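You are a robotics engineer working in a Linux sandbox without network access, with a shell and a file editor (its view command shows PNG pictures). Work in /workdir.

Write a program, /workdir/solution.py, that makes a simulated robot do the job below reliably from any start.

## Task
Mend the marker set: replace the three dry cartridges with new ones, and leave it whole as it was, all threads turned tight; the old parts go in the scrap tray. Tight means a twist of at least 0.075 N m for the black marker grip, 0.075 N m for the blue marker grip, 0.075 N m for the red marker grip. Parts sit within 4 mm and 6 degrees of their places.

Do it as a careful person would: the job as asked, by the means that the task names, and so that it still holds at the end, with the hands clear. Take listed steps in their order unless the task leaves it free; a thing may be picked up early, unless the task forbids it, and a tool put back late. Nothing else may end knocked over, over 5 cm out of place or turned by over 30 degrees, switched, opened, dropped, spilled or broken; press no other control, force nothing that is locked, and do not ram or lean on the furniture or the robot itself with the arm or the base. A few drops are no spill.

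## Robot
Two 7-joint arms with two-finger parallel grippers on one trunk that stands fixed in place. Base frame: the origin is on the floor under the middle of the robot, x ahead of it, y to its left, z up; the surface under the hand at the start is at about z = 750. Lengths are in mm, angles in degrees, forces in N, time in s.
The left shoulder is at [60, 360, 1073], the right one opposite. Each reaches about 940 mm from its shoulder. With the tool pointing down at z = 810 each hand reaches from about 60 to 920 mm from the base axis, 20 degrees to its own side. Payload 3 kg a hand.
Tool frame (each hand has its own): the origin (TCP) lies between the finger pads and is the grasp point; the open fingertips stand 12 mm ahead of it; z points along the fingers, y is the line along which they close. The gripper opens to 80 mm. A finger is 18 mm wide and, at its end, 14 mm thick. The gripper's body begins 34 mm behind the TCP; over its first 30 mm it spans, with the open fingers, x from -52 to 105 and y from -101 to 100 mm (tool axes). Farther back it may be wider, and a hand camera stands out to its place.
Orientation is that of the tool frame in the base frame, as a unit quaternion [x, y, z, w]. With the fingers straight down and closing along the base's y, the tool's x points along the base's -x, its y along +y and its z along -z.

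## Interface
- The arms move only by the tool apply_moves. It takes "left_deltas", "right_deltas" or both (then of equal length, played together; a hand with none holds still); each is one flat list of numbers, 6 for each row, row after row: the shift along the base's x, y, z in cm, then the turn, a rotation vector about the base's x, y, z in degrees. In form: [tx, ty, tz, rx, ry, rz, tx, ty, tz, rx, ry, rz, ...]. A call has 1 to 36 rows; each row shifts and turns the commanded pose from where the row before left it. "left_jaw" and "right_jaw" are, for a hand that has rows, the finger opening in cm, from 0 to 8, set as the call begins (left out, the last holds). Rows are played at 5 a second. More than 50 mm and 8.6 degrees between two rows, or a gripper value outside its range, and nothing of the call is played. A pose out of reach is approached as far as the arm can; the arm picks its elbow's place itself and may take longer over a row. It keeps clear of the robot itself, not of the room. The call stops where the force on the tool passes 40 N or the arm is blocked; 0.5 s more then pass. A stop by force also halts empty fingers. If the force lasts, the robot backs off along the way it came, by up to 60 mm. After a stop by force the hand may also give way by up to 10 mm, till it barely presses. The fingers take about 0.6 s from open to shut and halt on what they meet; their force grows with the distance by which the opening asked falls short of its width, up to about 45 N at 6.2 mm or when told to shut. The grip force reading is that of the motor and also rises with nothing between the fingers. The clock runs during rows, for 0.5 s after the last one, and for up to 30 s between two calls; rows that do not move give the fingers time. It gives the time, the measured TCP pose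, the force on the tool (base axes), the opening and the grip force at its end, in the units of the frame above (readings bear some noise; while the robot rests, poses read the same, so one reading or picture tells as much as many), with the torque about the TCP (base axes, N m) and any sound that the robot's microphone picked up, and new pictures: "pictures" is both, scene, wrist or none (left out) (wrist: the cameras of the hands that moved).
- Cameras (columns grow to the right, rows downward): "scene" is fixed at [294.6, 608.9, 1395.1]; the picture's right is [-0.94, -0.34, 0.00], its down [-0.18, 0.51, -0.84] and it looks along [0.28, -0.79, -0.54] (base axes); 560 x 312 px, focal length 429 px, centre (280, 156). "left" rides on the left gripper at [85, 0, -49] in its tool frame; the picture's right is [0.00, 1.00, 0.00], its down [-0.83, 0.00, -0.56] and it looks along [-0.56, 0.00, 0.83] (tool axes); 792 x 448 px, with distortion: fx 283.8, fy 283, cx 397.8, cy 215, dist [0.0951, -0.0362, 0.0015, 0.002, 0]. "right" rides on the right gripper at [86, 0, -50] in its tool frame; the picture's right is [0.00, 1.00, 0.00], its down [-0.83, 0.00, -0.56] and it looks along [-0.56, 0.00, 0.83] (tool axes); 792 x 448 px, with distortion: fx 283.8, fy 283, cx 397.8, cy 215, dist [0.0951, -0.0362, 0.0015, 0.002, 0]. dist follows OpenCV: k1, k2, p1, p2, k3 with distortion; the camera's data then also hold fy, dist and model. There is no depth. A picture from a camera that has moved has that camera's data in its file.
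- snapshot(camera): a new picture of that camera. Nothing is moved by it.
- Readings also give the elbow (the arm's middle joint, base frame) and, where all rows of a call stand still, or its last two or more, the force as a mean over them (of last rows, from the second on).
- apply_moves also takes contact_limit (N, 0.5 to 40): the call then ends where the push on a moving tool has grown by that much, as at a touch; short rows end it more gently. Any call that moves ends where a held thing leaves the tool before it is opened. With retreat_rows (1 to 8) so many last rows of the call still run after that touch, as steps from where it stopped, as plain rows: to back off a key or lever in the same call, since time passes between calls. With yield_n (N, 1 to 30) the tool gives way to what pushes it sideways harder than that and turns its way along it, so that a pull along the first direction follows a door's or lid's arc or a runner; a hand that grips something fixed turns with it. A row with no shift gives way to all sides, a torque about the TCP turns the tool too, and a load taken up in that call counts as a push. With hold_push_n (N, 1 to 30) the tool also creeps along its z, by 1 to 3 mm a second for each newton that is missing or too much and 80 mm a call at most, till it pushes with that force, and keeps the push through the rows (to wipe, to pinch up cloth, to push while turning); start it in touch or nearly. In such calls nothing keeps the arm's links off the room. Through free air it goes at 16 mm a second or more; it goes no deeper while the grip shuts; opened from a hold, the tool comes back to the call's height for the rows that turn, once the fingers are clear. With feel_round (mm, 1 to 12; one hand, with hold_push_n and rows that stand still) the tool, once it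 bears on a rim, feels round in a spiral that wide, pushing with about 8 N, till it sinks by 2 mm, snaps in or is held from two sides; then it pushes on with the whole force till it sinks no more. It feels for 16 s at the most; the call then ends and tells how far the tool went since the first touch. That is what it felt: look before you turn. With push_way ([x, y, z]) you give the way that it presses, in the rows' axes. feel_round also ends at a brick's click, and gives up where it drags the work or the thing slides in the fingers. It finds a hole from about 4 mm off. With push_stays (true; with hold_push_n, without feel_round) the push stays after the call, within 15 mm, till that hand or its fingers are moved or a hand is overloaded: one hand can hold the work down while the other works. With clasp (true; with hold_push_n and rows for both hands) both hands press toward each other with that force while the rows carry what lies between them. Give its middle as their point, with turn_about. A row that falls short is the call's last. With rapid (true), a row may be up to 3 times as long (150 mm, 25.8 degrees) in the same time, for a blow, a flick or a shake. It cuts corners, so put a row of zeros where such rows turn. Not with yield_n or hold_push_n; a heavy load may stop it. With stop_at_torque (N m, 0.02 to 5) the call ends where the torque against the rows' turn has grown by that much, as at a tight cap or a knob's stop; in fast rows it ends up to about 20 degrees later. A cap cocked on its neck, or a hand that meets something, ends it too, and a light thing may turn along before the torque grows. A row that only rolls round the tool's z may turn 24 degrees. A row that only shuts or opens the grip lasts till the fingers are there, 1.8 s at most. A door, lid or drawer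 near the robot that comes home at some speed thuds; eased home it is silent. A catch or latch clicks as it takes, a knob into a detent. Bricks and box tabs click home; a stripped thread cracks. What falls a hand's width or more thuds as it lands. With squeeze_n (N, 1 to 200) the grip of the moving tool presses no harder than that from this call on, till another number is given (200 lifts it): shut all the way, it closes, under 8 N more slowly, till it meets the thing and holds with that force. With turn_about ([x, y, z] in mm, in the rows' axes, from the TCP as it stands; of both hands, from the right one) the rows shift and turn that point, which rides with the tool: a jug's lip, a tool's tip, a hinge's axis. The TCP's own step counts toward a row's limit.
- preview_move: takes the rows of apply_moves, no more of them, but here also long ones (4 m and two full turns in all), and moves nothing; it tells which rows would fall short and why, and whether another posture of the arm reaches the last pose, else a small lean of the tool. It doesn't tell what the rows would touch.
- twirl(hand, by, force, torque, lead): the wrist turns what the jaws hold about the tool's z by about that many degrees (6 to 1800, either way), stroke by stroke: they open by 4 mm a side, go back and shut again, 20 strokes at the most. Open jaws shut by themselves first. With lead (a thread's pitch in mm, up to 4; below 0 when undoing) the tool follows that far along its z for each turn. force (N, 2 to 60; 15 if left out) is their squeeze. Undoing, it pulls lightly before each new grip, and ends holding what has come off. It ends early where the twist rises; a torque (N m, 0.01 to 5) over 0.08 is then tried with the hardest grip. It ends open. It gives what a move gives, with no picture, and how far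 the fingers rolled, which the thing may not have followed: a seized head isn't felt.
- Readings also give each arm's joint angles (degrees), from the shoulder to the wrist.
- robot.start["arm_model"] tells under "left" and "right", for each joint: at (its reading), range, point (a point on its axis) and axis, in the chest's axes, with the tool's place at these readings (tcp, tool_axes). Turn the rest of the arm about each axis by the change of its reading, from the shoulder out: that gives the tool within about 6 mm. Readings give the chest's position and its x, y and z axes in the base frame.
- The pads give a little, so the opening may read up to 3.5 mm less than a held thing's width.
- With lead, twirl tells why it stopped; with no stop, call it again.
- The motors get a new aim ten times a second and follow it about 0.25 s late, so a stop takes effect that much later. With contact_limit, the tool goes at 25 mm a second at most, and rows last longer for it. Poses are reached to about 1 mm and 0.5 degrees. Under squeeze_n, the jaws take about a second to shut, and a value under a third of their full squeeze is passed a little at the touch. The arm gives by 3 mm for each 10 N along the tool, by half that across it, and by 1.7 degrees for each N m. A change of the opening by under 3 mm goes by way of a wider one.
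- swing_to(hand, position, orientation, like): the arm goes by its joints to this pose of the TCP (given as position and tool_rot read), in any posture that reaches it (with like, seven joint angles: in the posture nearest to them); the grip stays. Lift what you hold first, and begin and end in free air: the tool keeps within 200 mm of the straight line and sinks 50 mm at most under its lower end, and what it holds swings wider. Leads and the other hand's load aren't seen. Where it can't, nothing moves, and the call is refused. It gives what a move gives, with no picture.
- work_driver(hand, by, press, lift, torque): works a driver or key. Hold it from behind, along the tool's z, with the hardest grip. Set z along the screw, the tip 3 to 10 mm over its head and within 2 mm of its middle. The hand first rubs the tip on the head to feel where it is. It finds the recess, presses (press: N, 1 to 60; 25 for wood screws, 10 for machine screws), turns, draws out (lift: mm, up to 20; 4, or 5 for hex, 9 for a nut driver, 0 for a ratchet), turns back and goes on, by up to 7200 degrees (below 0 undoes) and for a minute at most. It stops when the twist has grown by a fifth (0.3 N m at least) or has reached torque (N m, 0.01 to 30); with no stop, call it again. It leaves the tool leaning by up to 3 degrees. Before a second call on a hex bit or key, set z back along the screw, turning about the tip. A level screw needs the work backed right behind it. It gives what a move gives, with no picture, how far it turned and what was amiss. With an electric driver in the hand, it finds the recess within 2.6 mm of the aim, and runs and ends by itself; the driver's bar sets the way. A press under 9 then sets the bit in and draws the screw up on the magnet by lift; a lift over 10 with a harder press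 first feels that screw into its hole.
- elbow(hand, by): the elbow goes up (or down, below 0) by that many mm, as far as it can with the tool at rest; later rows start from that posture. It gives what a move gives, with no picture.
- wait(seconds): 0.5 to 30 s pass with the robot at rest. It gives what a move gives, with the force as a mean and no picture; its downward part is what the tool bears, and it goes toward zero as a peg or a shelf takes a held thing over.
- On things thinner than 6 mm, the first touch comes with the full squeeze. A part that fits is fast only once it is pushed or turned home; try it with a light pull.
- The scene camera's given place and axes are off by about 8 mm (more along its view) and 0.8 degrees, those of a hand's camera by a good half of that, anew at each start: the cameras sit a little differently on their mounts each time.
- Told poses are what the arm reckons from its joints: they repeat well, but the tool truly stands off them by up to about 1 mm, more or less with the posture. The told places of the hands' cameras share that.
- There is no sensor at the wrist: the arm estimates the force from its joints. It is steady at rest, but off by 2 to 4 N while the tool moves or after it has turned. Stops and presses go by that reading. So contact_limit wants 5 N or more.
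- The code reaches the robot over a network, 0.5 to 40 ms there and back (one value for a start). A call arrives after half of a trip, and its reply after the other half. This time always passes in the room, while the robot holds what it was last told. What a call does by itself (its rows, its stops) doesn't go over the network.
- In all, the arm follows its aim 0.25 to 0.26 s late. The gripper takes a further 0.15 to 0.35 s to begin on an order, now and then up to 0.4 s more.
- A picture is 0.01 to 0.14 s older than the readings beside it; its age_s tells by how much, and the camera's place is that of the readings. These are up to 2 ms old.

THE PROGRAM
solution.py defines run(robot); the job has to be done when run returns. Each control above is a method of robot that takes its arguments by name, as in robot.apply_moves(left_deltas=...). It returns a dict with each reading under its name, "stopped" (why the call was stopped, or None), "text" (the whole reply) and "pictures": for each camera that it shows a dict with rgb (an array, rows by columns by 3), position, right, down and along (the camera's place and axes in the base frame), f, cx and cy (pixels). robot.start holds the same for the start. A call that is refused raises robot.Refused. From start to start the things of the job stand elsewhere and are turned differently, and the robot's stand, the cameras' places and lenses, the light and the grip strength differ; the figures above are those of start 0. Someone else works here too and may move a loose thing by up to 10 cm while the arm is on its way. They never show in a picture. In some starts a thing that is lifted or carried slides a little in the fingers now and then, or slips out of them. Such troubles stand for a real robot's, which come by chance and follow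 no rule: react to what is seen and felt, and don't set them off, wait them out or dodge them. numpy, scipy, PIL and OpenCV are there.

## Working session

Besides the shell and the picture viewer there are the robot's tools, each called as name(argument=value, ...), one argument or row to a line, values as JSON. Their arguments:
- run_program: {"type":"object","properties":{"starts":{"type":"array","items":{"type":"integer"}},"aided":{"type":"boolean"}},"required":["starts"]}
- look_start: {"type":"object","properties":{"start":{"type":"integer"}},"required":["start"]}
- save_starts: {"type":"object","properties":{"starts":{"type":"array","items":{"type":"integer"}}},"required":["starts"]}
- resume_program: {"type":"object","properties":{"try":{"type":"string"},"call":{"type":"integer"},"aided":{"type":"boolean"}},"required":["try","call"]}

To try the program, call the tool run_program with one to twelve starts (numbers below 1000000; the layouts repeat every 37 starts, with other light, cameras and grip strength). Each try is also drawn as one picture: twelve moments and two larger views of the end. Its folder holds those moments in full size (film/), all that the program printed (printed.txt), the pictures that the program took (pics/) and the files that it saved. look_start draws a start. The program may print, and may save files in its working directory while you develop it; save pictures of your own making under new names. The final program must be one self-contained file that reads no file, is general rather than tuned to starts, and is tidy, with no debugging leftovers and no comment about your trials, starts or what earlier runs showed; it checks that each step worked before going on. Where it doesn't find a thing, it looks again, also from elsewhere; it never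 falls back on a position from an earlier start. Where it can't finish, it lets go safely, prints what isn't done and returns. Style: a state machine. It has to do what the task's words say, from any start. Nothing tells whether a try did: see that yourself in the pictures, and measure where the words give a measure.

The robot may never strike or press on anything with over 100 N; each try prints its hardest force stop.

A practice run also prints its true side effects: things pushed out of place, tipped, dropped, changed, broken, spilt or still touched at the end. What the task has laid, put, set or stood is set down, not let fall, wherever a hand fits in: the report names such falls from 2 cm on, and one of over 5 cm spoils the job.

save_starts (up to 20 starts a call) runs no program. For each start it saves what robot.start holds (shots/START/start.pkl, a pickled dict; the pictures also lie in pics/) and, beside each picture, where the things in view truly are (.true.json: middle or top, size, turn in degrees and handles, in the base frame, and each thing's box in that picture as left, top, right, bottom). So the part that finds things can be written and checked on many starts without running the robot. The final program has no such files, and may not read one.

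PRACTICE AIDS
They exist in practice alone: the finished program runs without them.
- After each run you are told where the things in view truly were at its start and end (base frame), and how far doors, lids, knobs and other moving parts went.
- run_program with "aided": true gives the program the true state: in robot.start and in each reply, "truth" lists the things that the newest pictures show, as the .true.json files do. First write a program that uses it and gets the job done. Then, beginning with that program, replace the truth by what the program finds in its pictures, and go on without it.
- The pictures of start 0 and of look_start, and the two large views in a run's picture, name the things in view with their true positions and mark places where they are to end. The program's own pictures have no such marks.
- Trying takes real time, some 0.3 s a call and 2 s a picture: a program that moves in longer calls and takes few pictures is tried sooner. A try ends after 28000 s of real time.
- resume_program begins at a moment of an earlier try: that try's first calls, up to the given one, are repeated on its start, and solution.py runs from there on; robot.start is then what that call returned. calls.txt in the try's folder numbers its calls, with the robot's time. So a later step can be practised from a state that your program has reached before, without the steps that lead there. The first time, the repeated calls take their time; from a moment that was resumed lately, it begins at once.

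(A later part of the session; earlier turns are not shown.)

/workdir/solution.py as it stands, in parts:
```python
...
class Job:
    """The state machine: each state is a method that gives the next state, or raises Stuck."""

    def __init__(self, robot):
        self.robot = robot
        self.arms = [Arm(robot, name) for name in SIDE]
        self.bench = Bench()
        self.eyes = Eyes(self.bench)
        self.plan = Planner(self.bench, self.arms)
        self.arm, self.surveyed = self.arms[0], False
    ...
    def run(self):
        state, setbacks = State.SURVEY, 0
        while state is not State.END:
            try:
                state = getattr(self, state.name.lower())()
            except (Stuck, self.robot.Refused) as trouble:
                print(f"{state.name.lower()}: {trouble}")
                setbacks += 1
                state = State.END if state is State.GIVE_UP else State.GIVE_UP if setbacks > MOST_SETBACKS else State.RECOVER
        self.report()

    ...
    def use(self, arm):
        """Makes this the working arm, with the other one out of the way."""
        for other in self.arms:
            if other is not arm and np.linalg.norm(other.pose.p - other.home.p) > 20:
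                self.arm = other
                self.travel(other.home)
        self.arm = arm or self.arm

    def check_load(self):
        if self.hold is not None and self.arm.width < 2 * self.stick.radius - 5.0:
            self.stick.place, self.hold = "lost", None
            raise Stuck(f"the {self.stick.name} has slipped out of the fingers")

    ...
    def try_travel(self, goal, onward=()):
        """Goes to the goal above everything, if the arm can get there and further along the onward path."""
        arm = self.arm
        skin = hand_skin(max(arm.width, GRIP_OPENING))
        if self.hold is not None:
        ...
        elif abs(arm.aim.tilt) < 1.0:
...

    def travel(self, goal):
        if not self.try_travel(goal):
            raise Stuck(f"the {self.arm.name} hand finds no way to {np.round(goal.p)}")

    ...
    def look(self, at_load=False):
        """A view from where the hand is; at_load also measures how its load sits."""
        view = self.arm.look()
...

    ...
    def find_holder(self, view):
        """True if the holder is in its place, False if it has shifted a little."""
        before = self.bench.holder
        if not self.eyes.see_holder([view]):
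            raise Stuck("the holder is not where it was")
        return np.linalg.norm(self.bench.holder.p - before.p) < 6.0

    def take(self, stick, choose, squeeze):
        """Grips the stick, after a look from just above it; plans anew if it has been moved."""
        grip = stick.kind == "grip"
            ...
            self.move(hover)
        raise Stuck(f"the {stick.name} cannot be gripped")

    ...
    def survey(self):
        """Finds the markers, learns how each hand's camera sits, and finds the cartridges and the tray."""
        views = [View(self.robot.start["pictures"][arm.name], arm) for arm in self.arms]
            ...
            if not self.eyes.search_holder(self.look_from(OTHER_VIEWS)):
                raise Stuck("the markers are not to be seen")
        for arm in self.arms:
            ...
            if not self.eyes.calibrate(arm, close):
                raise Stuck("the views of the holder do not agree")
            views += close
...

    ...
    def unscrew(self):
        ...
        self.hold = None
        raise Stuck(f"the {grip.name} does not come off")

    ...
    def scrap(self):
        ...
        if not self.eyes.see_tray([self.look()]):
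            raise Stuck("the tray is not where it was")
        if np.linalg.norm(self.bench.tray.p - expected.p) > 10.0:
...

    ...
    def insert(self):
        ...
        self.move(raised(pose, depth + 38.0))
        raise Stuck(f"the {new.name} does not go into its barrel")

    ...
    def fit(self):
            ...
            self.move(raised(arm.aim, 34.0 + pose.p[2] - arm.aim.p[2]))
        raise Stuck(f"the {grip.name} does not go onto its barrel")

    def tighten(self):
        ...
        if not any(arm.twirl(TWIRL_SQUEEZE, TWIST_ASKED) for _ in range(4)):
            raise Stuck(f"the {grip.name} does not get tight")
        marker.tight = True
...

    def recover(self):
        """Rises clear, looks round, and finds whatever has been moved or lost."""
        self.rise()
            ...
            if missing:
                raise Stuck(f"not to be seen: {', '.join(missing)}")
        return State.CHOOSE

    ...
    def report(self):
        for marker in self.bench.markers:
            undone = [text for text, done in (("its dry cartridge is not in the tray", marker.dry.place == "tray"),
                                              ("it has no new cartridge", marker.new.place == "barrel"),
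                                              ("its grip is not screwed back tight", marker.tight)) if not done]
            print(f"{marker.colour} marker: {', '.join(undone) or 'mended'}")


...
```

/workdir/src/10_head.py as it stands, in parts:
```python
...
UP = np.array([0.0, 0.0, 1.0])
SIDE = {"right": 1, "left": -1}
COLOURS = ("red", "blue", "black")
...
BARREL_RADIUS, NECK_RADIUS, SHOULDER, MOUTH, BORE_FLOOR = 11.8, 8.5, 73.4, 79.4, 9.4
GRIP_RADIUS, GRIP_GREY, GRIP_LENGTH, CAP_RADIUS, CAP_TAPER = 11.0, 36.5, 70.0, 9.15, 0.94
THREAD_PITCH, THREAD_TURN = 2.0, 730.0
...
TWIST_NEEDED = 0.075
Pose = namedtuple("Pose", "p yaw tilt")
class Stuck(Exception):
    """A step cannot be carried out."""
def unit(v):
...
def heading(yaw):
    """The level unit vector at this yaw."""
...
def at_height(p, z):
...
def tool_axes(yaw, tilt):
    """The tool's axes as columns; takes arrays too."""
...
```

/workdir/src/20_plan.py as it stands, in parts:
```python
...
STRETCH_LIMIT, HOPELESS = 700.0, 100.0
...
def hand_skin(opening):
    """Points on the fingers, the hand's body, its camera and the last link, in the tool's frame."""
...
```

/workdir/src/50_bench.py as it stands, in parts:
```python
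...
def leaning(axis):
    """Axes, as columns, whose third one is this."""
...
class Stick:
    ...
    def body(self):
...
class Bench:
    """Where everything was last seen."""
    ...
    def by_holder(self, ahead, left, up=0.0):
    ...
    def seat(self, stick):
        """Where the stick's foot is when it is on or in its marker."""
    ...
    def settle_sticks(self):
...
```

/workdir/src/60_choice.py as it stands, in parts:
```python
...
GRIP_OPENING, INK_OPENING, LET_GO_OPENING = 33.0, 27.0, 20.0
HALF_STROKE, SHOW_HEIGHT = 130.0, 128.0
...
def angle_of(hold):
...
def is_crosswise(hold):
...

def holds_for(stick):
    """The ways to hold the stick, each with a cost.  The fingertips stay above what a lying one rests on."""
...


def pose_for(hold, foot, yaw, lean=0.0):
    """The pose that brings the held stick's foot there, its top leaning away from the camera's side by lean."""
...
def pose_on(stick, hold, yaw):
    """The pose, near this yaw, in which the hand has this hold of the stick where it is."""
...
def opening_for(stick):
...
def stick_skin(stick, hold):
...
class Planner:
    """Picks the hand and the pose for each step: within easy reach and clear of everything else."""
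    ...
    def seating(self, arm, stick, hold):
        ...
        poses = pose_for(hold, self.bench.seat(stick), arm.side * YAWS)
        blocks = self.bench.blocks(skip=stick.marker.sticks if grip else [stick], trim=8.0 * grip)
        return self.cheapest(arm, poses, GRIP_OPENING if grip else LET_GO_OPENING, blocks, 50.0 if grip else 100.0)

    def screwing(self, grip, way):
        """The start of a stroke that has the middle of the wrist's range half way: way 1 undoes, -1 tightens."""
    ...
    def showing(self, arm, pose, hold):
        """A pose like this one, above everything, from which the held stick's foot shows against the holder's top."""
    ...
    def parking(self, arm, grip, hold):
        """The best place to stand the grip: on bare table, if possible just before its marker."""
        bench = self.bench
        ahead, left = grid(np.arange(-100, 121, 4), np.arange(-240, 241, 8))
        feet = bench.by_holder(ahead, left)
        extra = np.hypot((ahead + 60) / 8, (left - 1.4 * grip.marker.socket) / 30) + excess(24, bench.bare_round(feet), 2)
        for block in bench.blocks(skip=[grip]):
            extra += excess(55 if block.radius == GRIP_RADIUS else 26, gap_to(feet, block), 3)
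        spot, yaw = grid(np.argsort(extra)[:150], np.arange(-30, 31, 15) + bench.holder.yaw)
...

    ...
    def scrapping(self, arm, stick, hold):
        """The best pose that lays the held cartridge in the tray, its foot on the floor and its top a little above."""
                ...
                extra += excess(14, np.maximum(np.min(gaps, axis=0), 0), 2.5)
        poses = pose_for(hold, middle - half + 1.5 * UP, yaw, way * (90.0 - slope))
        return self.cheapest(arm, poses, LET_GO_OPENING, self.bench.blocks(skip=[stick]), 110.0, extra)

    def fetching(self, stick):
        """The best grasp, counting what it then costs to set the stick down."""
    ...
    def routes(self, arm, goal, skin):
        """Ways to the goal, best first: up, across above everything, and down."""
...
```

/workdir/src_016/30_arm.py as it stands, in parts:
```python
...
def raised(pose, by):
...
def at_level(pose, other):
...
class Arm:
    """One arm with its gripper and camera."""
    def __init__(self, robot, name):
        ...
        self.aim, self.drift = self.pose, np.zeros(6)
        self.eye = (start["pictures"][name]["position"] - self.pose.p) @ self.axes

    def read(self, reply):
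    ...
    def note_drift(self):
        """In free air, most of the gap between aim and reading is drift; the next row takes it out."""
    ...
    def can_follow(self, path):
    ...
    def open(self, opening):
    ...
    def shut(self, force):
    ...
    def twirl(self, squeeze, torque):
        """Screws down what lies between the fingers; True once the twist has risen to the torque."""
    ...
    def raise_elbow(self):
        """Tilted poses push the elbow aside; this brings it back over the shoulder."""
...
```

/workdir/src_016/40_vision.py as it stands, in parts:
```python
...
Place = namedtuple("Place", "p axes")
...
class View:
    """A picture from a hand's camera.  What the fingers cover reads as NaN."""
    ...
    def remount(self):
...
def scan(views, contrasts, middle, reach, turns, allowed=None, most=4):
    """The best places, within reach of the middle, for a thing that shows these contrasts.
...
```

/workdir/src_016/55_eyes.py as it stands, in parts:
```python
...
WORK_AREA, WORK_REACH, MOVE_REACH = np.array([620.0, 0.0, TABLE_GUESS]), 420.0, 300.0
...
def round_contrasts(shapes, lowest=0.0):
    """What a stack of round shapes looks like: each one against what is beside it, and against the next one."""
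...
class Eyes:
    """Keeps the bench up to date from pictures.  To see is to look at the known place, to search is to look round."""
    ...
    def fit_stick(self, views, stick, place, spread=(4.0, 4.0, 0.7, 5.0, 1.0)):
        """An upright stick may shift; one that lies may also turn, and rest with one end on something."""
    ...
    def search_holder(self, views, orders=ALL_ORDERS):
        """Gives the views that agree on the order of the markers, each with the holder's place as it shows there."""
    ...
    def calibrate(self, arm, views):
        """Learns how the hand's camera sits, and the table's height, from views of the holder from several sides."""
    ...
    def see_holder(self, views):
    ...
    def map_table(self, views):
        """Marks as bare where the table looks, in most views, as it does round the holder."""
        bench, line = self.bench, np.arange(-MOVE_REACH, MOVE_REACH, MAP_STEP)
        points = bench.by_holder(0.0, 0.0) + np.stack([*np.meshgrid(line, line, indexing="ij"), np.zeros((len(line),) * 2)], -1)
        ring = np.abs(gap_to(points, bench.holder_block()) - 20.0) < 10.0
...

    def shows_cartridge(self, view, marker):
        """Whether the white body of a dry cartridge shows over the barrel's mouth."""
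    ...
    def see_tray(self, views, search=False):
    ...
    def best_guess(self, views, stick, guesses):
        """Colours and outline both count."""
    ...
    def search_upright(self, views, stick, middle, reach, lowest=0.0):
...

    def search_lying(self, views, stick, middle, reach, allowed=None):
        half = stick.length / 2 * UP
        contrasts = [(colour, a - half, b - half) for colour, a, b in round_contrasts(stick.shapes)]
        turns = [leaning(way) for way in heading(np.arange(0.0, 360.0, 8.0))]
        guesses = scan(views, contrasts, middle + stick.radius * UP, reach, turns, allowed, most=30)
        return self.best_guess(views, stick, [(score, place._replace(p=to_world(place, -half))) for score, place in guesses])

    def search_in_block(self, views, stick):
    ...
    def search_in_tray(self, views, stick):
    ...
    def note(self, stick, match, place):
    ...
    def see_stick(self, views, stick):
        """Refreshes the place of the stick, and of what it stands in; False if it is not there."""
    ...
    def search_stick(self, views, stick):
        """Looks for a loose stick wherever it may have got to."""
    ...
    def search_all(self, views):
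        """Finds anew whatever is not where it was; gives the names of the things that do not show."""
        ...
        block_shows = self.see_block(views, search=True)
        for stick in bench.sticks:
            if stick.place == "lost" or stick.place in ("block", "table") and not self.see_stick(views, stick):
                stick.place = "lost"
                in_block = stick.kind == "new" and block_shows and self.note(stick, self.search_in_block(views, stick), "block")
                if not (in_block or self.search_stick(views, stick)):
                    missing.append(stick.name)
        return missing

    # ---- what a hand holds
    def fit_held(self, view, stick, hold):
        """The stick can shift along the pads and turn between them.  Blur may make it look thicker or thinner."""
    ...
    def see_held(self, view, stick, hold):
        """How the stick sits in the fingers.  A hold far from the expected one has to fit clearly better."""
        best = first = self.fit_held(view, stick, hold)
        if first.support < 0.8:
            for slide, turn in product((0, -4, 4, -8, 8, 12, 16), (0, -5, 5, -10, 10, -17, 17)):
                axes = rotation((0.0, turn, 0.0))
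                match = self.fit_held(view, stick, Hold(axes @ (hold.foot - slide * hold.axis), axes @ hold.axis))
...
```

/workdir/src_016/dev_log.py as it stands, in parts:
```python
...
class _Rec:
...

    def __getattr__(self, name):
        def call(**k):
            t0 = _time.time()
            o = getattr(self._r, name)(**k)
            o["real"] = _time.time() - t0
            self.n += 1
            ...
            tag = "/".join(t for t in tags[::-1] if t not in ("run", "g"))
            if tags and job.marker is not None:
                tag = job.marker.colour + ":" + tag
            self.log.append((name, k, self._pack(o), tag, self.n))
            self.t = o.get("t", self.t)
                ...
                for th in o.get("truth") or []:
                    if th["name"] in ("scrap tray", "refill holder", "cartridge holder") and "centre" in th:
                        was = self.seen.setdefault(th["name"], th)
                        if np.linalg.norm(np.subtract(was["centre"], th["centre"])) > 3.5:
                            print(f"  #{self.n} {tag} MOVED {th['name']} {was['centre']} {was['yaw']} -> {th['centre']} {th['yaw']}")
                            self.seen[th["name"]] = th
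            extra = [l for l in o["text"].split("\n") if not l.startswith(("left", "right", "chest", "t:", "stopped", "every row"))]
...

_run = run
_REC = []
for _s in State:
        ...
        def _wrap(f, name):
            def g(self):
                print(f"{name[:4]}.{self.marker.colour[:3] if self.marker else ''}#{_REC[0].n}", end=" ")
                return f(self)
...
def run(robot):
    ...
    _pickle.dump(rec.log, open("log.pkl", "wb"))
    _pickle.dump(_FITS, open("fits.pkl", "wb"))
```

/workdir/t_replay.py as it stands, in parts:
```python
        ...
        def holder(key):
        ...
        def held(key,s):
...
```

```bash
cd /workdir
python3 - <<'E'
def sub(path, old, new):
    s=open(path).read()
    assert s.count(old)==1, (path, old, s.count(old))
    open(path,'w').write(s.replace(old,new))
Y='src/55_eyes.py'
sub(Y,'''    def search_lying(self, views, stick, middle, reach, allowed=None):
        half = stick.length / 2 * UP
        contrasts = [(colour, a - half, b - half) for colour, a, b in round_contrasts(stick.shapes)]
        turns = [leaning(way) for way in heading(np.arange(0.0, 360.0, 8.0))]
        guesses = scan(views, contrasts, middle + stick.radius * UP, reach, turns, allowed, most=30)
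''','''    def search_lying(self, views, stick, middle, reach, allowed=None, slope=0.0):
        """The stick's lower end rests at the middle's height; its top is the upper end if the slope is positive."""
        half, (run, rise, _) = stick.length / 2 * UP, heading(slope)
        contrasts = [(colour, a - half, b - half) for colour, a, b in round_contrasts(stick.shapes)]
        turns = [leaning(run * way + rise * UP) for way in heading(np.arange(0.0, 360.0, 8.0))]
        guesses = scan(views, contrasts, middle + stick.radius * UP + abs(rise) * half, reach, turns, allowed, most=30)
''')
sub(Y,'''        bench = self.bench
        found = [(self.search_lying(views, stick, bench.by_holder(40.0, 0.0), MOVE_REACH), "table")]
        if stick.kind == "grip":
            found.append((self.search_upright(views, stick, bench.by_holder(40.0, 0.0), MOVE_REACH), "table"))
        return self.note(stick, *max(found, key=lambda pair: pair[0].support))
''','''        bench, middle = self.bench, self.bench.by_holder(40.0, 0.0)
        found = [(self.fit_stick(views, stick, Place(bench.seat(stick), np.eye(3))), "barrel"),
                 (self.search_upright(views, stick, middle, MOVE_REACH), "table"),
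                 (self.search_lying(views, stick, middle, MOVE_REACH), "table")]
        if bench.tray:
            found.append((self.search_in_tray(views, stick), "tray"))
        return self.note(stick, *max(found, key=lambda pair: pair[0].support))
''')
sub(Y,'''        for stick in bench.sticks:
            if stick.place == "lost" or stick.place in ("block", "table") and not self.see_stick(views, stick):
                stick.place = "lost"
                in_block = stick.kind == "new" and block_shows and self.note(stick, self.search_in_block(views, stick), "block")
                if not (in_block or self.search_stick(views, stick)):
                    missing.append(stick.name)
        return missing
''','''        for stick in bench.sticks:
            if stick.place == "lost" or stick.place in ("block", "table") and not self.see_stick(views, stick):
                stick.place = "lost"
                in_block = stick.kind == "new" and block_shows and self.note(stick, self.search_in_block(views, stick), "block")
                if not (in_block or stick.given_up or self.search_stick(views, stick)):
                    missing.append(stick.name)
        return missing
''')
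sub(Y,'''        best = first = self.fit_held(view, stick, hold)
        if first.support < 0.8:
            for slide, turn in product((0, -4, 4, -8, 8, 12, 16), (0, -5, 5, -10, 10, -17, 17)):
''','''        if unit(view.arm.eye) @ hold.axis > 0.9:
            return hold
        best = first = self.fit_held(view, stick, hold)
        if first.support < 0.8:
            for slide, turn in product((0, -4, 4, -8, 8, 12, 16, 20), (0, -5, 5, -10, 10, -17, 17)):
''')
sub(Y,'''        """How the stick sits in the fingers.  A hold far from the expected one has to fit clearly better."""
''','''        """How the stick sits in the fingers, unless it shows end-on.  An unexpected hold has to fit clearly better."""
''')
sub(Y,'''        points = bench.by_holder(0.0, 0.0) + np.stack(''','''        points = bench.holder.p + np.stack(''')
E
cat > src/70_job.py <<'E'


# ------------------------------------------------------------------------------------------------------------- the job

LIGHT_SQUEEZE, TWIRL_SQUEEZE, SQUEEZE, FIRM_SQUEEZE = 7.0, 20.0, 22.0, 40.0
TWIST_ASKED, BARREL_PLAY = 1.7 * TWIST_NEEDED, 3.5
# Poses to look from, for the right hand: ahead of, left of and above the holder, then yaw and tilt.
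CLOSE_VIEWS = ((-75, -30, 185, 0, 30), (-25, -75, 190, -25, 0), (-30, -20, 190, 85, 0), (-55, -45, 190, 185, 0))
WIDE_VIEWS = ((-40, 70, 250, -15, 0), (-40, -90, 250, -15, 0), (20, -70, 230, 70, 0))
OTHER_VIEWS = ((-10, 120, 220, -50, 0), (-70, 0, 280, 0, 10), (0, -180, 230, 30, 0), (0, -20, 230, 130, 0))
MOST_TRIES = 6


class State(Enum):
    SURVEY, CHOOSE, UNSCREW, PARK, FETCH, SCRAP, LAY, INSERT, FIT, TIGHTEN, INSPECT, RECOVER, GIVE_UP, END = range(14)


class Job:
    """The state machine: each state is a method that gives the next state, or raises Stuck."""

    def __init__(self, robot):
        self.robot = robot
        self.arms = [Arm(robot, name) for name in SIDE]
        self.bench = Bench()
        self.eyes = Eyes(self.bench)
        self.plan = Planner(self.bench, self.arms)
        self.arm, self.surveyed = self.arms[0], False
        self.stick = self.hold = None

    def run(self):
        state, tries = State.SURVEY, Counter()
        while state is not State.END:
            tries[state, self.stick] += state is not State.CHOOSE
            if tries[state, self.stick] > MOST_TRIES:
                state = State.GIVE_UP
            try:
                state = getattr(self, state.name.lower())()
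            except (Stuck, self.robot.Refused) as trouble:
                print(f"{state.name.lower()}: {trouble}")
                state = State.END if state is State.GIVE_UP else State.RECOVER
        self.report()

    # ---- moves that all states share

    def use(self, arm):
        """Makes this the working arm, with the other one out of the way."""
        for other in self.arms:
            if other is not arm and np.linalg.norm(other.pose.p - other.home.p) > 20:
                self.arm = other
                self.travel(other.home)
        self.arm = arm or self.arm

    def check_load(self):
        if self.hold is not None and self.arm.width < self.stick.radius:
            self.stick.place, self.hold = "lost", None
            raise Stuck(f"the {self.stick.name} has slipped out of the fingers")

    def move(self, *path, **options):
        arrived = self.arm.move(*path, **options)
        self.check_load()
        return arrived

    def feel(self, goal, **options):
        """Goes toward the goal by touch; gives how far short of it the hand ends."""
        arrived = self.arm.feel(goal, **options)
        self.check_load()
        return 0.0 if arrived else np.linalg.norm(self.arm.pose.p - goal.p)

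    def try_travel(self, goal, onward=()):
        """Goes to the goal above everything, if the arm can get there and further along the onward path."""
        arm = self.arm
        skin = hand_skin(max(arm.width, GRIP_OPENING))
        if self.hold is not None:
            skin = np.vstack([skin, stick_skin(self.stick, self.hold)])
        elif abs(arm.aim.tilt) < 1.0:
            arm.raise_elbow()
        for _ in range(3):
            path = next((route for route in self.plan.routes(arm, goal, skin) if arm.can_follow([*route, *onward])), None)
            if path is None:
                break
            arrived = self.move(*path)
            arm.note_drift()
            if arrived and np.linalg.norm(arm.pose.p - goal.p) < 6.0:
                return True
        return False

    def travel(self, goal):
        if not self.try_travel(goal):
            raise Stuck(f"the {self.arm.name} hand finds no way to {np.round(goal.p)}")

    def above(self, pose, by):
        return pose._replace(p=at_height(pose.p, max(pose.p[2] + by, self.bench.table + 135.0)))

    def approach(self, choose, height, purpose, aside=None):
        """Goes above the best pose that an arm can really reach, or aside of that, and gives that choice."""
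        self.plan.refused = []
        for _ in range(10):
            choice = choose()
            if choice.cost > 3 * HOPELESS:
                break
            self.use(choice.arm)
            hover = self.above(choice.pose, height)
            if self.try_travel(aside(choice.pose) if aside else hover, [hover, choice.pose]):
                return choice
            self.plan.refused.append(choice)
        raise Stuck(f"no hand can reach a pose to {purpose} the {self.stick.name}")

    def carry(self, planning, height, purpose, aside=None):
        """Brings the held stick above the pose that the planning picks, and gives that pose."""
        return self.approach(lambda: planning(self.arm, self.stick, self.hold), height, purpose, aside).pose

    def note_load(self):
        arm, stick = self.arm, self.stick
        stick.foot, stick.axis = arm.pose.p + arm.axes @ self.hold.foot, arm.axes @ self.hold.axis

    def look(self, at_load=False):
        """A view from where the hand is; at_load also measures how its load sits."""
        view = self.arm.look()
        self.check_load()
        if self.hold is not None:
            if at_load:
                self.hold = self.eyes.see_held(view, self.stick, self.hold)
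            self.note_load()
            view.load = [self.stick.body()]
        return view

    def look_from(self, stations):
        arm, views = self.arm, []
        for ahead, left, up, yaw, tilt in stations:
            offset = (ahead, arm.side * left, up)
            if self.try_travel(Pose(self.bench.by_holder(*offset) if self.bench.holder else WORK_AREA + offset, arm.side * yaw, tilt)):
                views.append(self.look())
        return views

    def find(self, turns=()):
        """Sees the stick from here.  With views from further turns of the wrist, the camera's errors cancel."""
        start, views = self.arm.aim, [self.look()]
        for turn in turns:
            self.move(start._replace(yaw=start.yaw + turn))
            views.append(self.look())
        if turns:
            self.move(start)
        if not self.eyes.see_stick(views, self.stick):
            raise Stuck(f"the {self.stick.name} is not where it should be")

    def find_holder(self, view):
        """True if the holder is in its place, False if it has shifted a little."""
        before = self.bench.holder
        if not self.eyes.see_holder([view]):
            raise Stuck("the holder is not where it was")
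        return np.linalg.norm(self.bench.holder.p - before.p) < 6.0

    def take(self, choose, squeeze, turns=()):
        """Grips the stick, after a look from just above it; plans anew if it has been moved."""
        stick, opening = self.stick, opening_for(self.stick)
        near = 50.0 if stick.kind == "grip" else 28.0
        for _ in range(3):
            if stick.place == "lost":
                break
            _, arm, planned, hold = self.approach(choose, max(near + 8.0, 45.0), "grip")
            hover = arm.aim
            if abs(opening - arm.width) > 3.0:
                arm.open(opening)
            self.find(turns)
            grasp = pose_on(stick, hold, planned.yaw)
            if np.linalg.norm(grasp.p - planned.p) > 6.0 or abs(grasp.yaw - planned.yaw) > 6.0:
                continue
            self.move(raised(grasp, near))
            if self.feel(grasp, shift=10.0) < 3.0:
                arm.shut(squeeze)
                if abs(arm.width - 2 * stick.radius + 0.8) < 2.8:
                    return hold
                arm.open(opening)
            self.move(hover)
        raise Stuck(f"the {stick.name} cannot be gripped")

    def let_go(self, opening, place):
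        self.note_load()
        self.stick.place, self.hold = place, None
        self.arm.open(opening)

    def put_down(self, pose, opening, place):
        """Lowers the held stick till it rests, lets go, and sees that it has stayed."""
        self.move(raised(pose, 20.0))
        self.feel(raised(pose, -4.0), shift=4.0)
        self.let_go(opening, place)
        self.move(self.above(pose, 110.0))
        self.find()

    def rise(self):
        arm = self.arm
        if self.hold is None and arm.width < GRIP_OPENING - 3.0:
            arm.open(GRIP_OPENING)
        self.move(raised(arm.aim, max(self.bench.table + 190.0 - arm.aim.p[2], 0.0)), shift=15.0)

    def screw(self, first, way, count):
        """One more full stroke after count of them; the hand follows what is left of the thread."""
        arm, grip = self.arm, self.stick
        thread = THREAD_TURN * (grip.marker.loose == (way < 0))
        start, end = (raised(first, way * THREAD_PITCH * min(n * 2 * HALF_STROKE, thread) / 360) for n in (count, count + 1))
        if count:
            arm.open(GRIP_OPENING)
            arm.move(start)
            arm.shut(SQUEEZE)
        if abs(arm.width - 2 * GRIP_RADIUS) > 4.0 or not arm.move(end._replace(yaw=start.yaw + 2 * way * HALF_STROKE)):
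            raise Stuck(f"the {grip.name} cannot be turned")
        return (count + 1) * 2 * HALF_STROKE > thread

    def due(self):
        """The next step and its stick.  All grips come off first, so that the hands have room; they go back on last."""
        steps = ((State.UNSCREW, "grip", lambda m: m.grip.place == "barrel" and m.new.place != "barrel"),
                 (State.FETCH, "dry", lambda m: m.grip.place != "barrel" and m.dry.place != "tray"),
                 (State.FETCH, "new", lambda m: "barrel" not in (m.grip.place, m.dry.place, m.new.place)),
                 (State.TIGHTEN, "grip", lambda m: m.grip.place == "barrel" and m.loose),
                 (State.FETCH, "grip", lambda m: m.grip.place != "barrel" and m.new.place == "barrel"))
        for (state, kind, is_due), stick in product(steps, self.bench.sticks[::-1]):
            if stick.kind == kind and is_due(stick.marker) and not stick.given_up:
                return state, stick
        return State.INSPECT, None

    # ---- the states

    def survey(self):
        """Finds the markers, learns how each hand's camera sits, and finds the cartridges and the tray."""
        views = [View(self.robot.start["pictures"][arm.name], arm) for arm in self.arms]
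        if not self.eyes.search_holder(views if self.bench.holder is None else self.look_from(WIDE_VIEWS)):
            if not self.eyes.search_holder(self.look_from(OTHER_VIEWS)):
                raise Stuck("the markers are not to be seen")
        for arm in self.arms:
            self.use(arm)
            close = self.look_from(CLOSE_VIEWS)
            if not self.eyes.calibrate(arm, close):
                raise Stuck("the views of the holder do not agree")
            views += close
        for view in views:
            view.remount()
        missing = self.eyes.search_all(views)
        self.eyes.map_table(views)
        self.surveyed = True
        return State.RECOVER if missing else State.CHOOSE

    def choose(self):
        if self.hold is None:
            state, self.stick = self.due()
            return state
        if self.stick.kind == "dry":
            return State.SCRAP
        if is_crosswise(self.hold):
            return State.LAY
        if self.stick.kind == "new":
            return State.INSERT
        return State.FIT if self.stick.marker.new.place == "barrel" else State.PARK

    def unscrew(self):
        grip = self.stick
        hold = self.take(lambda: self.plan.screwing(grip, 1), FIRM_SQUEEZE, turns=(120.0, 240.0))
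        first = self.arm.aim
        for count in range(7):
            if self.screw(first, 1, count):
                self.hold, grip.marker.loose, end = hold, True, self.arm.aim
                self.move(raised(end, 18.0), shift=9.0)
                if self.eyes.shows_cartridge(self.look(), grip.marker):
                    grip.place = "hand"
                    self.move(raised(end, 38.0), shift=10.0)
                    return State.CHOOSE
                self.feel(end)
                self.hold, grip.marker.loose = None, False
        raise Stuck(f"the {grip.name} does not come off")

    def park(self):
        pose = self.carry(self.plan.parking, 0.0, "set down")
        foot = pose.p + tool_axes(*pose[1:]) @ self.hold.foot
        if not self.find_holder(self.look(at_load=True)):
            return State.PARK
        self.put_down(pose_for(self.hold, foot, pose.yaw), GRIP_OPENING, "table")
        return State.CHOOSE

    def fetch(self):
        stick = self.stick
        self.hold = self.take(lambda: self.plan.fetching(stick), SQUEEZE)
        lift, stick.place = MOUTH - BORE_FLOOR + 15.0 if stick.place == "barrel" else 45.0, "hand"
        self.move(raised(self.arm.aim, lift), shift=15.0)
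        return State.CHOOSE

    def scrap(self):
        expected = self.bench.tray
        self.carry(self.plan.scrapping, 120.0, "scrap")
        if not self.eyes.see_tray([self.look()]):
            raise Stuck("the tray is not where it was")
        if np.linalg.norm(self.bench.tray.p - expected.p) > 10.0:
            return State.SCRAP
        pose = self.plan.scrapping(self.arm, self.stick, self.hold).pose
        self.travel(self.above(pose, 120.0))
        self.put_down(pose, LET_GO_OPENING, "tray")
        return State.CHOOSE

    def lay(self):
        """Lays a stick that could only be taken crosswise where it can be taken properly."""
        self.put_down(self.carry(self.plan.laying, 120.0, "lay down"), opening_for(self.stick), "table")
        return State.CHOOSE

    def insert(self):
        arm, new, depth = self.arm, self.stick, MOUTH - BORE_FLOOR
        yaw = self.carry(self.plan.seating, depth + 38.0, "put in", lambda pose: self.plan.showing(arm, pose, self.hold)).yaw
        if not self.find_holder(self.look(at_load=True)):
            return State.INSERT
        for ahead in (0.7, 3.5, -2.0):
            pose = pose_for(self.hold, self.bench.seat(new) + ahead * heading(yaw), yaw)
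            self.move(at_level(pose, arm.aim), raised(pose, depth + 8.0))
            if self.feel(raised(pose, depth - 12.0), shift=3.0) == 0 and self.feel(raised(pose, 2.0), shift=10.0) < 6.0:
                self.let_go(LET_GO_OPENING, "barrel")
                self.move(self.above(pose, 45.0))
                self.find()
                return State.CHOOSE
            self.move(raised(pose, depth + 10.0))
        self.move(raised(pose, depth + 38.0))
        raise Stuck(f"the {new.name} does not go into its barrel")

    def fit(self):
        arm, grip = self.arm, self.stick
        yaw = self.carry(self.plan.seating, 51.0, "put on").yaw
        if not self.find_holder(self.look(at_load=True)):
            return State.FIT
        for ahead in (0.0, 2.5, -2.5):
            pose = pose_for(self.hold, self.bench.seat(grip) + ahead * heading(yaw), yaw)
            self.move(raised(pose, 34.0))
            if self.feel(raised(pose, -4.0), shift=4.0) < 5.5:
                self.let_go(GRIP_OPENING, "barrel")
                self.move(raised(pose, 58.0))
                self.bench.settle_sticks()
                return State.CHOOSE
            self.move(raised(arm.aim, 34.0 + pose.p[2] - arm.aim.p[2]))
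        raise Stuck(f"the {grip.name} does not go onto its barrel")

    def tighten(self):
        grip = self.stick
        self.take(lambda: self.plan.screwing(grip, -1), SQUEEZE, turns=(-120.0, -240.0))
        arm, first = self.arm, self.arm.aim
        for count in range(3):
            self.screw(first, -1, count)
        arm.open(GRIP_OPENING)
        arm.move(arm.aim._replace(yaw=first.yaw - HALF_STROKE))
        if not any(arm.twirl(TWIRL_SQUEEZE, TWIST_ASKED) for _ in range(4)):
            raise Stuck(f"the {grip.name} does not get tight")
        grip.marker.loose = False
        arm.shut(LIGHT_SQUEEZE)
        arm.move(arm.aim._replace(yaw=arm.aim.yaw + BARREL_PLAY))
        arm.open(GRIP_OPENING)
        self.move(raised(arm.aim, 60.0))
        self.bench.settle_sticks()
        self.find()
        return State.CHOOSE

    def inspect(self):
        """A last look at everything; what is found out of its place is dealt with again."""
        self.eyes.search_all(self.look_from(WIDE_VIEWS))
        if self.due()[1]:
            return State.CHOOSE
        self.use(None)
        return State.END

    def recover(self):
        """Rises clear, looks round, and finds whatever has been moved or lost."""
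        self.rise()
        if not self.surveyed:
            return State.SURVEY
        views = self.look_from(WIDE_VIEWS)
        if self.eyes.search_all(views):
            missing = self.eyes.search_all(views + self.look_from(OTHER_VIEWS))
            if missing and (self.stick is None or self.stick.name in missing):
                raise Stuck(f"not to be seen: {', '.join(missing)}")
        return State.CHOOSE

    def give_up(self):
        """Sets down what the hand holds and leaves that stick alone from now on."""
        stick = self.stick
        if self.hold is not None:
            with suppress(Stuck):
                self.park() if stick.kind == "grip" and abs(angle_of(self.hold)) < 20.0 else self.lay()
        if self.hold is not None:
            self.feel(self.arm.aim._replace(p=at_height(self.arm.aim.p, self.bench.table)))
            self.let_go(GRIP_OPENING, "lost")
        self.rise()
        if stick is None:
            self.use(None)
            return State.END
        stick.given_up = True
        return State.CHOOSE

    def report(self):
        for marker in self.bench.markers:
            undone = [text for text, done in (("its dry cartridge is not in the tray", marker.dry.place == "tray"),
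                                              ("it has no new cartridge", marker.new.place == "barrel"),
                                              ("its grip is not on tight", marker.grip.place == "barrel" and not marker.loose))
                      if not done]
            print(f"{marker.colour} marker: {', '.join(undone) or 'mended'}")


def run(robot):
    Job(robot).run()
E
python3 - <<'E'
def sub(path, old, new):
    s=open(path).read()
    assert s.count(old)==1, (path, old, s.count(old))
    open(path,'w').write(s.replace(old,new))
D='/workdir/src/dev_log.py'
sub(D,'''            if tags and job.marker is not None:
                tag = job.marker.colour + ":" + tag
''','''            if tags and job.stick is not None:
                tag = job.stick.marker.colour + "." + job.stick.kind + ":" + tag
''')
sub(D,'''{self.marker.colour[:3] if self.marker else ''}#''','''{self.stick.marker.colour[:3] + self.stick.kind[0] if self.stick else ''}#''')
sub(D,'''            o = getattr(self._r, name)(**k)
''','''            o = (self._apply if name == "apply_moves" else getattr(self._r, name))(**k)
''')
sub(D,'''    def __getattr__(self, name):
''','''    def _apply(self, **k):
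        return self._r.apply_moves(**k)

    def __getattr__(self, name):
''')
sub(D,'''                    if th["name"] in ("scrap tray", "refill holder", "cartridge holder") and "centre" in th:
                        was = self.seen.setdefault(th["name"], th)
                        if np.linalg.norm(np.subtract(was["centre"], th["centre"])) > 3.5:
                            print(f"  #{self.n} {tag} MOVED {th['name']} {was['centre']} {was['yaw']} -> {th['centre']} {th['yaw']}")
''','''                    if th["name"] in ("scrap tray", "refill holder", "cartridge holder"):
                        was, key = self.seen.setdefault(th["name"], th), "centre" if "centre" in th else "top"
                        if key in was and np.linalg.norm(np.subtract(was[key], th[key])) > 3.5:
                            print(f"  #{self.n} {tag} MOVED {th['name']} {was[key]} {was['yaw']} -> {th[key]} {th['yaw']}")
''')
sub(D,'''_run = run
''','''_JOB = []
_init = Job.__init__


def _new_init(self, robot):
    _JOB[:] = [self]
    _init(self, robot)


Job.__init__ = _new_init
_search_all = Eyes.search_all


def _sa(self, views):
    import copy
    arms = _JOB[0].arms
    _SEARCH.append((_REC[0].n, copy.deepcopy(self.bench), [v.n for v in views], {a.name: a.camera_error for a in arms}))
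    lost = [s for s in self.bench.sticks if s.place == "lost"]
    out = _search_all(self, views)
    if _JOB[0].surveyed:
        for s in lost:
            print(f"[found {s.name} {s.place} mid {np.round(s.middle) if s.foot is not None else None} axis {np.round(s.axis, 2).tolist()}]", end=" ")
    return out


_SEARCH = []
Eyes.search_all = _sa
_vinit = View.__init__


def _vi(self, picture, arm):
    _vinit(self, picture, arm)
    self.n = (_REC[0].n, arm.name)


View.__init__ = _vi
_run = run
''')
sub(D,'''    _pickle.dump(_FITS, open("fits.pkl", "wb"))
''','''    _pickle.dump(_FITS, open("fits.pkl", "wb"))
    def plain(b):
        tup = lambda v: None if v is None else tuple(v)
        return dict(table=b.table, holder=tup(b.holder), tray=tup(b.tray), ink_block=tup(b.ink_block), table_map=tup(b.table_map),
                    markers=[(m.socket, m.loose) for m in b.markers], sticks=[(s.place, s.foot, s.axis) for s in b.sticks])
    _pickle.dump([(n, plain(b), v, c) for n, b, v, c in _SEARCH], open("search.pkl", "wb"))
''')
E
cat > src/dev_drop.py <<'E'


# Practice only: opens the fingers now and then while a thing is lifted or carried, to exercise the recovery.
_DROP = {}


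def _apply(self, **k):
    job, h = _JOB[0], "left" if "left_deltas" in k else "right"
    if not _DROP:
        rng = np.random.default_rng(int(abs(np.sum(self.start["left_position"]) * 1000) + self.start["pictures"]["scene"]["rgb"].sum()) % 2 ** 31)
        events = {}
        for kind, nth in (("grip", 1), ("dry", 1), ("new", 1), ("grip", 2)):
            for colour in rng.permutation(COLOURS)[:rng.choice(_HOW_MANY)]:
                lift = {"grip": (15, 50), "dry": (60, 100), "new": (20, 60)}[kind]
                events[colour, kind, nth] = ("lift", rng.uniform(*lift)) if rng.random() < _LIFT_SHARE else ("carry", rng.uniform(10, 90))
        _DROP.update(events=events, last=None, count=Counter())
    if job.hold is None:
        _DROP["last"] = None
        return self._r.apply_moves(**k)
    stick = job.stick
    if _DROP["last"] is None:
        _DROP["last"] = job.arm.pose.p.copy()
    key = (stick.marker.colour, stick.kind, 1 + (stick.kind == "grip" and stick.marker.new.place == "barrel"))
    event = _DROP["events"].get(key)
    rows = np.array(k[h + "_deltas"]).reshape(-1, 6)
    if event is None or "contact_limit" in k or "pictures" in k or h + "_jaw" in k:
        return self._r.apply_moves(**k)
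    way = job.arm.pose.p - _DROP["last"] + 10 * np.cumsum(rows[:, :3], 0)
    past = np.flatnonzero((way[:, 2] if event[0] == "lift" else np.hypot(way[:, 0], way[:, 1])) > event[1])
    if not len(past):
        return self._r.apply_moves(**k)
    del _DROP["events"][key]
    n = past[0]
    if n:
        self._r.apply_moves(**{h + "_deltas": rows[:n].ravel().tolist()})
    self._r.apply_moves(**{h + "_deltas": rows[n:n + 2].ravel().tolist(), h + "_jaw": (job.arm.width + 7) / 10})
    o = self._r.apply_moves(**{h + "_deltas": [0] * 12, h + "_jaw": 0})
    o["stopped"] = f"DROP {event[0]} {event[1]:.0f}"
    return o


_HOW_MANY, _LIFT_SHARE = (1, 1, 2), 0.55
_Rec._apply = _apply
E
cat > build.sh <<'E'
#!/bin/bash
# build.sh dev | drop | final
cd /workdir
core="src/10_head.py src/20_plan.py src/30_arm.py src/40_vision.py src/50_bench.py src/55_eyes.py src/60_choice.py src/70_job.py"
case $1 in
dev) cat $core src/dev_log.py > solution.py;;
drop) cat $core src/dev_log.py src/dev_drop.py > solution.py;;
final) cat $core > solution.py;;
esac
cat $core > core.py
python3 -c "import ast;ast.parse(open('solution.py').read())" && wc -l solution.py
E
./build.sh drop; python3 -m pyflakes core.py 2>&1 | head; cat t_survey.py
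```

```text
1808 solution.py
python3.13: No module named pyflakes
from vt import *
runs=sys.argv[1:] or sorted(os.path.basename(d) for d in glob.glob('runs/014_*'))
def survey(L,verbose=True):
    arms=arms_of(L); F=views_of(L,arms,'^start$'); V=views_of(L,arms,'survey'); b=Bench(); e=Eyes(b); t0=time.time()
    assert e.search_holder(F); out=''
    for h in SIDE:
        if not e.calibrate(arms[h],[v for v in V if v.arm.name==h]): out+='CALFAIL'
    for v in F+V: v.remount()
    t1=time.time(); miss=e.search_all(F+V); t2=time.time(); e.map_table(F+V)
    if F[0].truth:
        out+=f"{(b.holder.p-at_height(first_truth(L,'blue marker barrel')['centre'],750.)).round(1)} tray {(b.tray.p-first_truth(L,'scrap tray')['centre'])[:2].round(1)} block {(b.ink_block.p-first_truth(L,'cartridge holder')['centre'])[:2].round(1)}"
        ink=sorted(truth(F[0],'ink cartridge'),key=lambda t:t['centre'][1])
        for c,t in zip((2,0,1),ink): out+=f" {(b.markers[c].new.foot-t['centre'])[:2].round(1)}"
    out+=f" {miss} bare {b.bare_round(np.array([b.by_holder(-62,y) for y in (-120,-80,0,80,110)])).round()}"
    if verbose: print(out,f'{t1-t0:.0f}+{t2-t1:.0f}+{time.time()-t2:.0f}s')
    return arms,b,e
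if __name__=='__main__':
    for run in runs:
        print(run[4:],end=' '); arms,b,e=survey(load(run))
        pickle.dump(dict(err={h:arms[h].camera_error for h in SIDE},table=b.table,holder=tuple(b.holder),tray=tuple(b.tray),block=tuple(b.ink_block),new=[m.new.foot for m in b.markers],map=tuple(b.table_map)),open(f'cal/{run}.pkl','wb'))
```

```bash
cd /workdir
cat > ed.py <<'E'
def sub(path, old, new):
    path='/workdir/src/'+path
    s=open(path).read()
    assert s.count(old)==1, (path, old, s.count(old))
    open(path,'w').write(s.replace(old,new))
H,P,A,V,B,Y,C,J,D='10_head.py 20_plan.py 30_arm.py 40_vision.py 50_bench.py 55_eyes.py 60_choice.py 70_job.py dev_log.py'.split()
E
python3 - <<'E'
from ed import *
sub(Y,'found = [(self.fit_stick(views, stick, Place(bench.seat(stick), np.eye(3))), "barrel"),','found = [(self.best_guess(views, stick, [(0.0, Place(bench.seat(stick), np.eye(3)))]), "barrel"),')
sub(C,'''def holds_for(stick):''','''def is_end_on(stick, hold):
    """Whether this is a grip with its cap just under the palm, which then passes as closely over the other caps."""
    return stick.kind == "grip" and abs(angle_of(hold)) < 30.0


def holds_for(stick):''')
sub(C,'''if grip else [stick], trim=8.0 * grip)''','''if grip else [stick], trim=8.0 * is_end_on(stick, hold))''')
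sub(C,"middle - half + 1.5 * UP","middle - half + 3.5 * UP")
sub(J,'''    def check_load(self):
        if self.hold is not None and self.arm.width < self.stick.radius:
            self.stick.place, self.hold = "lost", None
            raise Stuck(f"the {self.stick.name} has slipped out of the fingers")
''','''    def check_load(self):
        """Notes where the held stick is now, if it is still held."""
        arm, stick = self.arm, self.stick
        if self.hold is not None:
            if arm.width < stick.radius:
                stick.place, self.hold = "lost", None
                raise Stuck(f"the {stick.name} has slipped out of the fingers")
            stick.foot, stick.axis = arm.pose.p + arm.axes @ self.hold.foot, arm.axes @ self.hold.axis
''')
sub(J,'''    def note_load(self):
        arm, stick = self.arm, self.stick
        stick.foot, stick.axis = arm.pose.p + arm.axes @ self.hold.foot, arm.axes @ self.hold.axis

''','')
sub(J,'''                self.hold = self.eyes.see_held(view, self.stick, self.hold)
            self.note_load()
''','''                self.hold = self.eyes.see_held(view, self.stick, self.hold)
                self.check_load()
''')
sub(J,'''        self.note_load()
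        self.stick.place, self.hold = place, None
''','''        self.stick.place, self.hold = place, None
''')
sub(J,'''        self.feel(raised(pose, -4.0), shift=4.0)
        self.let_go(opening, place)
''','''        if self.feel(raised(pose, -5.0), shift=4.0) == 0 and self.stick.upright:
            raise Stuck(f"there is no table under the {self.stick.name}")
        self.let_go(opening, place)
''')
sub(J,'''self.park() if stick.kind == "grip" and abs(angle_of(self.hold)) < 20.0 else self.lay()''','''(self.park if is_end_on(stick, self.hold) else self.lay)()''')
E
./build.sh drop; cat vt.py | head -50
```

```text
1813 solution.py
"""vision test helpers"""
import sys,os,re,glob,time
from lg import *
for f in ('10_head','20_plan','30_arm','40_vision','50_bench','55_eyes','60_choice'):
    if os.path.exists(f'/workdir/src/{f}.py'): exec(compile(open(f'/workdir/src/{f}.py').read(),f,'exec'))
np.set_printoptions(precision=2,suppress=True,linewidth=220)
class FakeRobot:
    def __init__(s,start): s.start=start
def arms_of(L):
    r=FakeRobot(L[0][2]); return {h:Arm(r,h) for h in SIDE}
def view_of(o,h,arms):
    arms[h].read(o); v=View(pic(o,h),arms[h]); v.raw=pic(o,h)['rgb']; v.truth=o.get('truth'); return v
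def views_of(L,arms,pat):
    out=[]
    for name,k,o,tag,n in L:
        if o.get('pictures') and re.search(pat,tag or 'start'):
            for h in o['pictures']:
                if h!='scene':
                    v=view_of(o,h,arms); v.n=n; v.tag=tag; out.append(v)
    return out
def truth(v,name): return [t for t in v.truth if t['name']==name and 'centre' in t]
def draw(v,bodies,Z=3,box=None,G=0.7,others=(),mask=False,pad=14):
    E=[Edges(v,v.camera,b,[*others,*[c for c in bodies if c is not b]],3.0) for b in bodies]
    at=np.vstack([e.at for e in E]) if E else np.zeros((0,2))
    if box is None:
        lo=np.maximum(at.min(0)-pad,0).astype(int); hi=np.minimum(at.max(0)+pad,(792,448)).astype(int)
    else: lo,hi=np.array(box[:2]),np.array(box[2:])
    im=v.raw[lo[1]:hi[1],lo[0]:hi[0],::-1]
    im=(255*(im/255.)**G).astype(np.uint8)
    if mask: im[np.isnan(v.rgb[lo[1]:hi[1],lo[0]:hi[0],0]),1]+=40
    im=cv2.resize(im,None,fx=Z,fy=Z,interpolation=cv2.INTER_CUBIC)
    for e in E:
        ok=(e.weight*(np.abs(e.offsets)<1.3)).max(1,initial=0)>0.5
        for p,k in zip(e.at,ok):
            q=((p-lo+0.5)*Z-0.5); cv2.circle(im,(int(round(q[0])),int(round(q[1]))),1,(0,255,0) if k else (0,255,255),-1 if Z>2 else 0)
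    return cv2.rotate(im,cv2.ROTATE_180)
def sheet(ims,W=1600,name='v/a.png'):
    rows=[];cur=[];w=0
    for im in ims:
        im=im[:,:W]
        if w+im.shape[1]>W: rows.append(cur);cur=[];w=0
        cur.append(im);w+=im.shape[1]
    rows.append(cur); out=[]
    for r in rows:
        H=max(i.shape[0] for i in r); row=np.zeros((H,W,3),np.uint8); x=0
        for i in r: row[:i.shape[0],x:x+i.shape[1]]=i; x+=i.shape[1]
        out.append(row)
    cv2.imwrite(name,np.vstack(out))
def first_truth(L,name,n=0):
    for _,k,o,tag,i in L[n:]:
```

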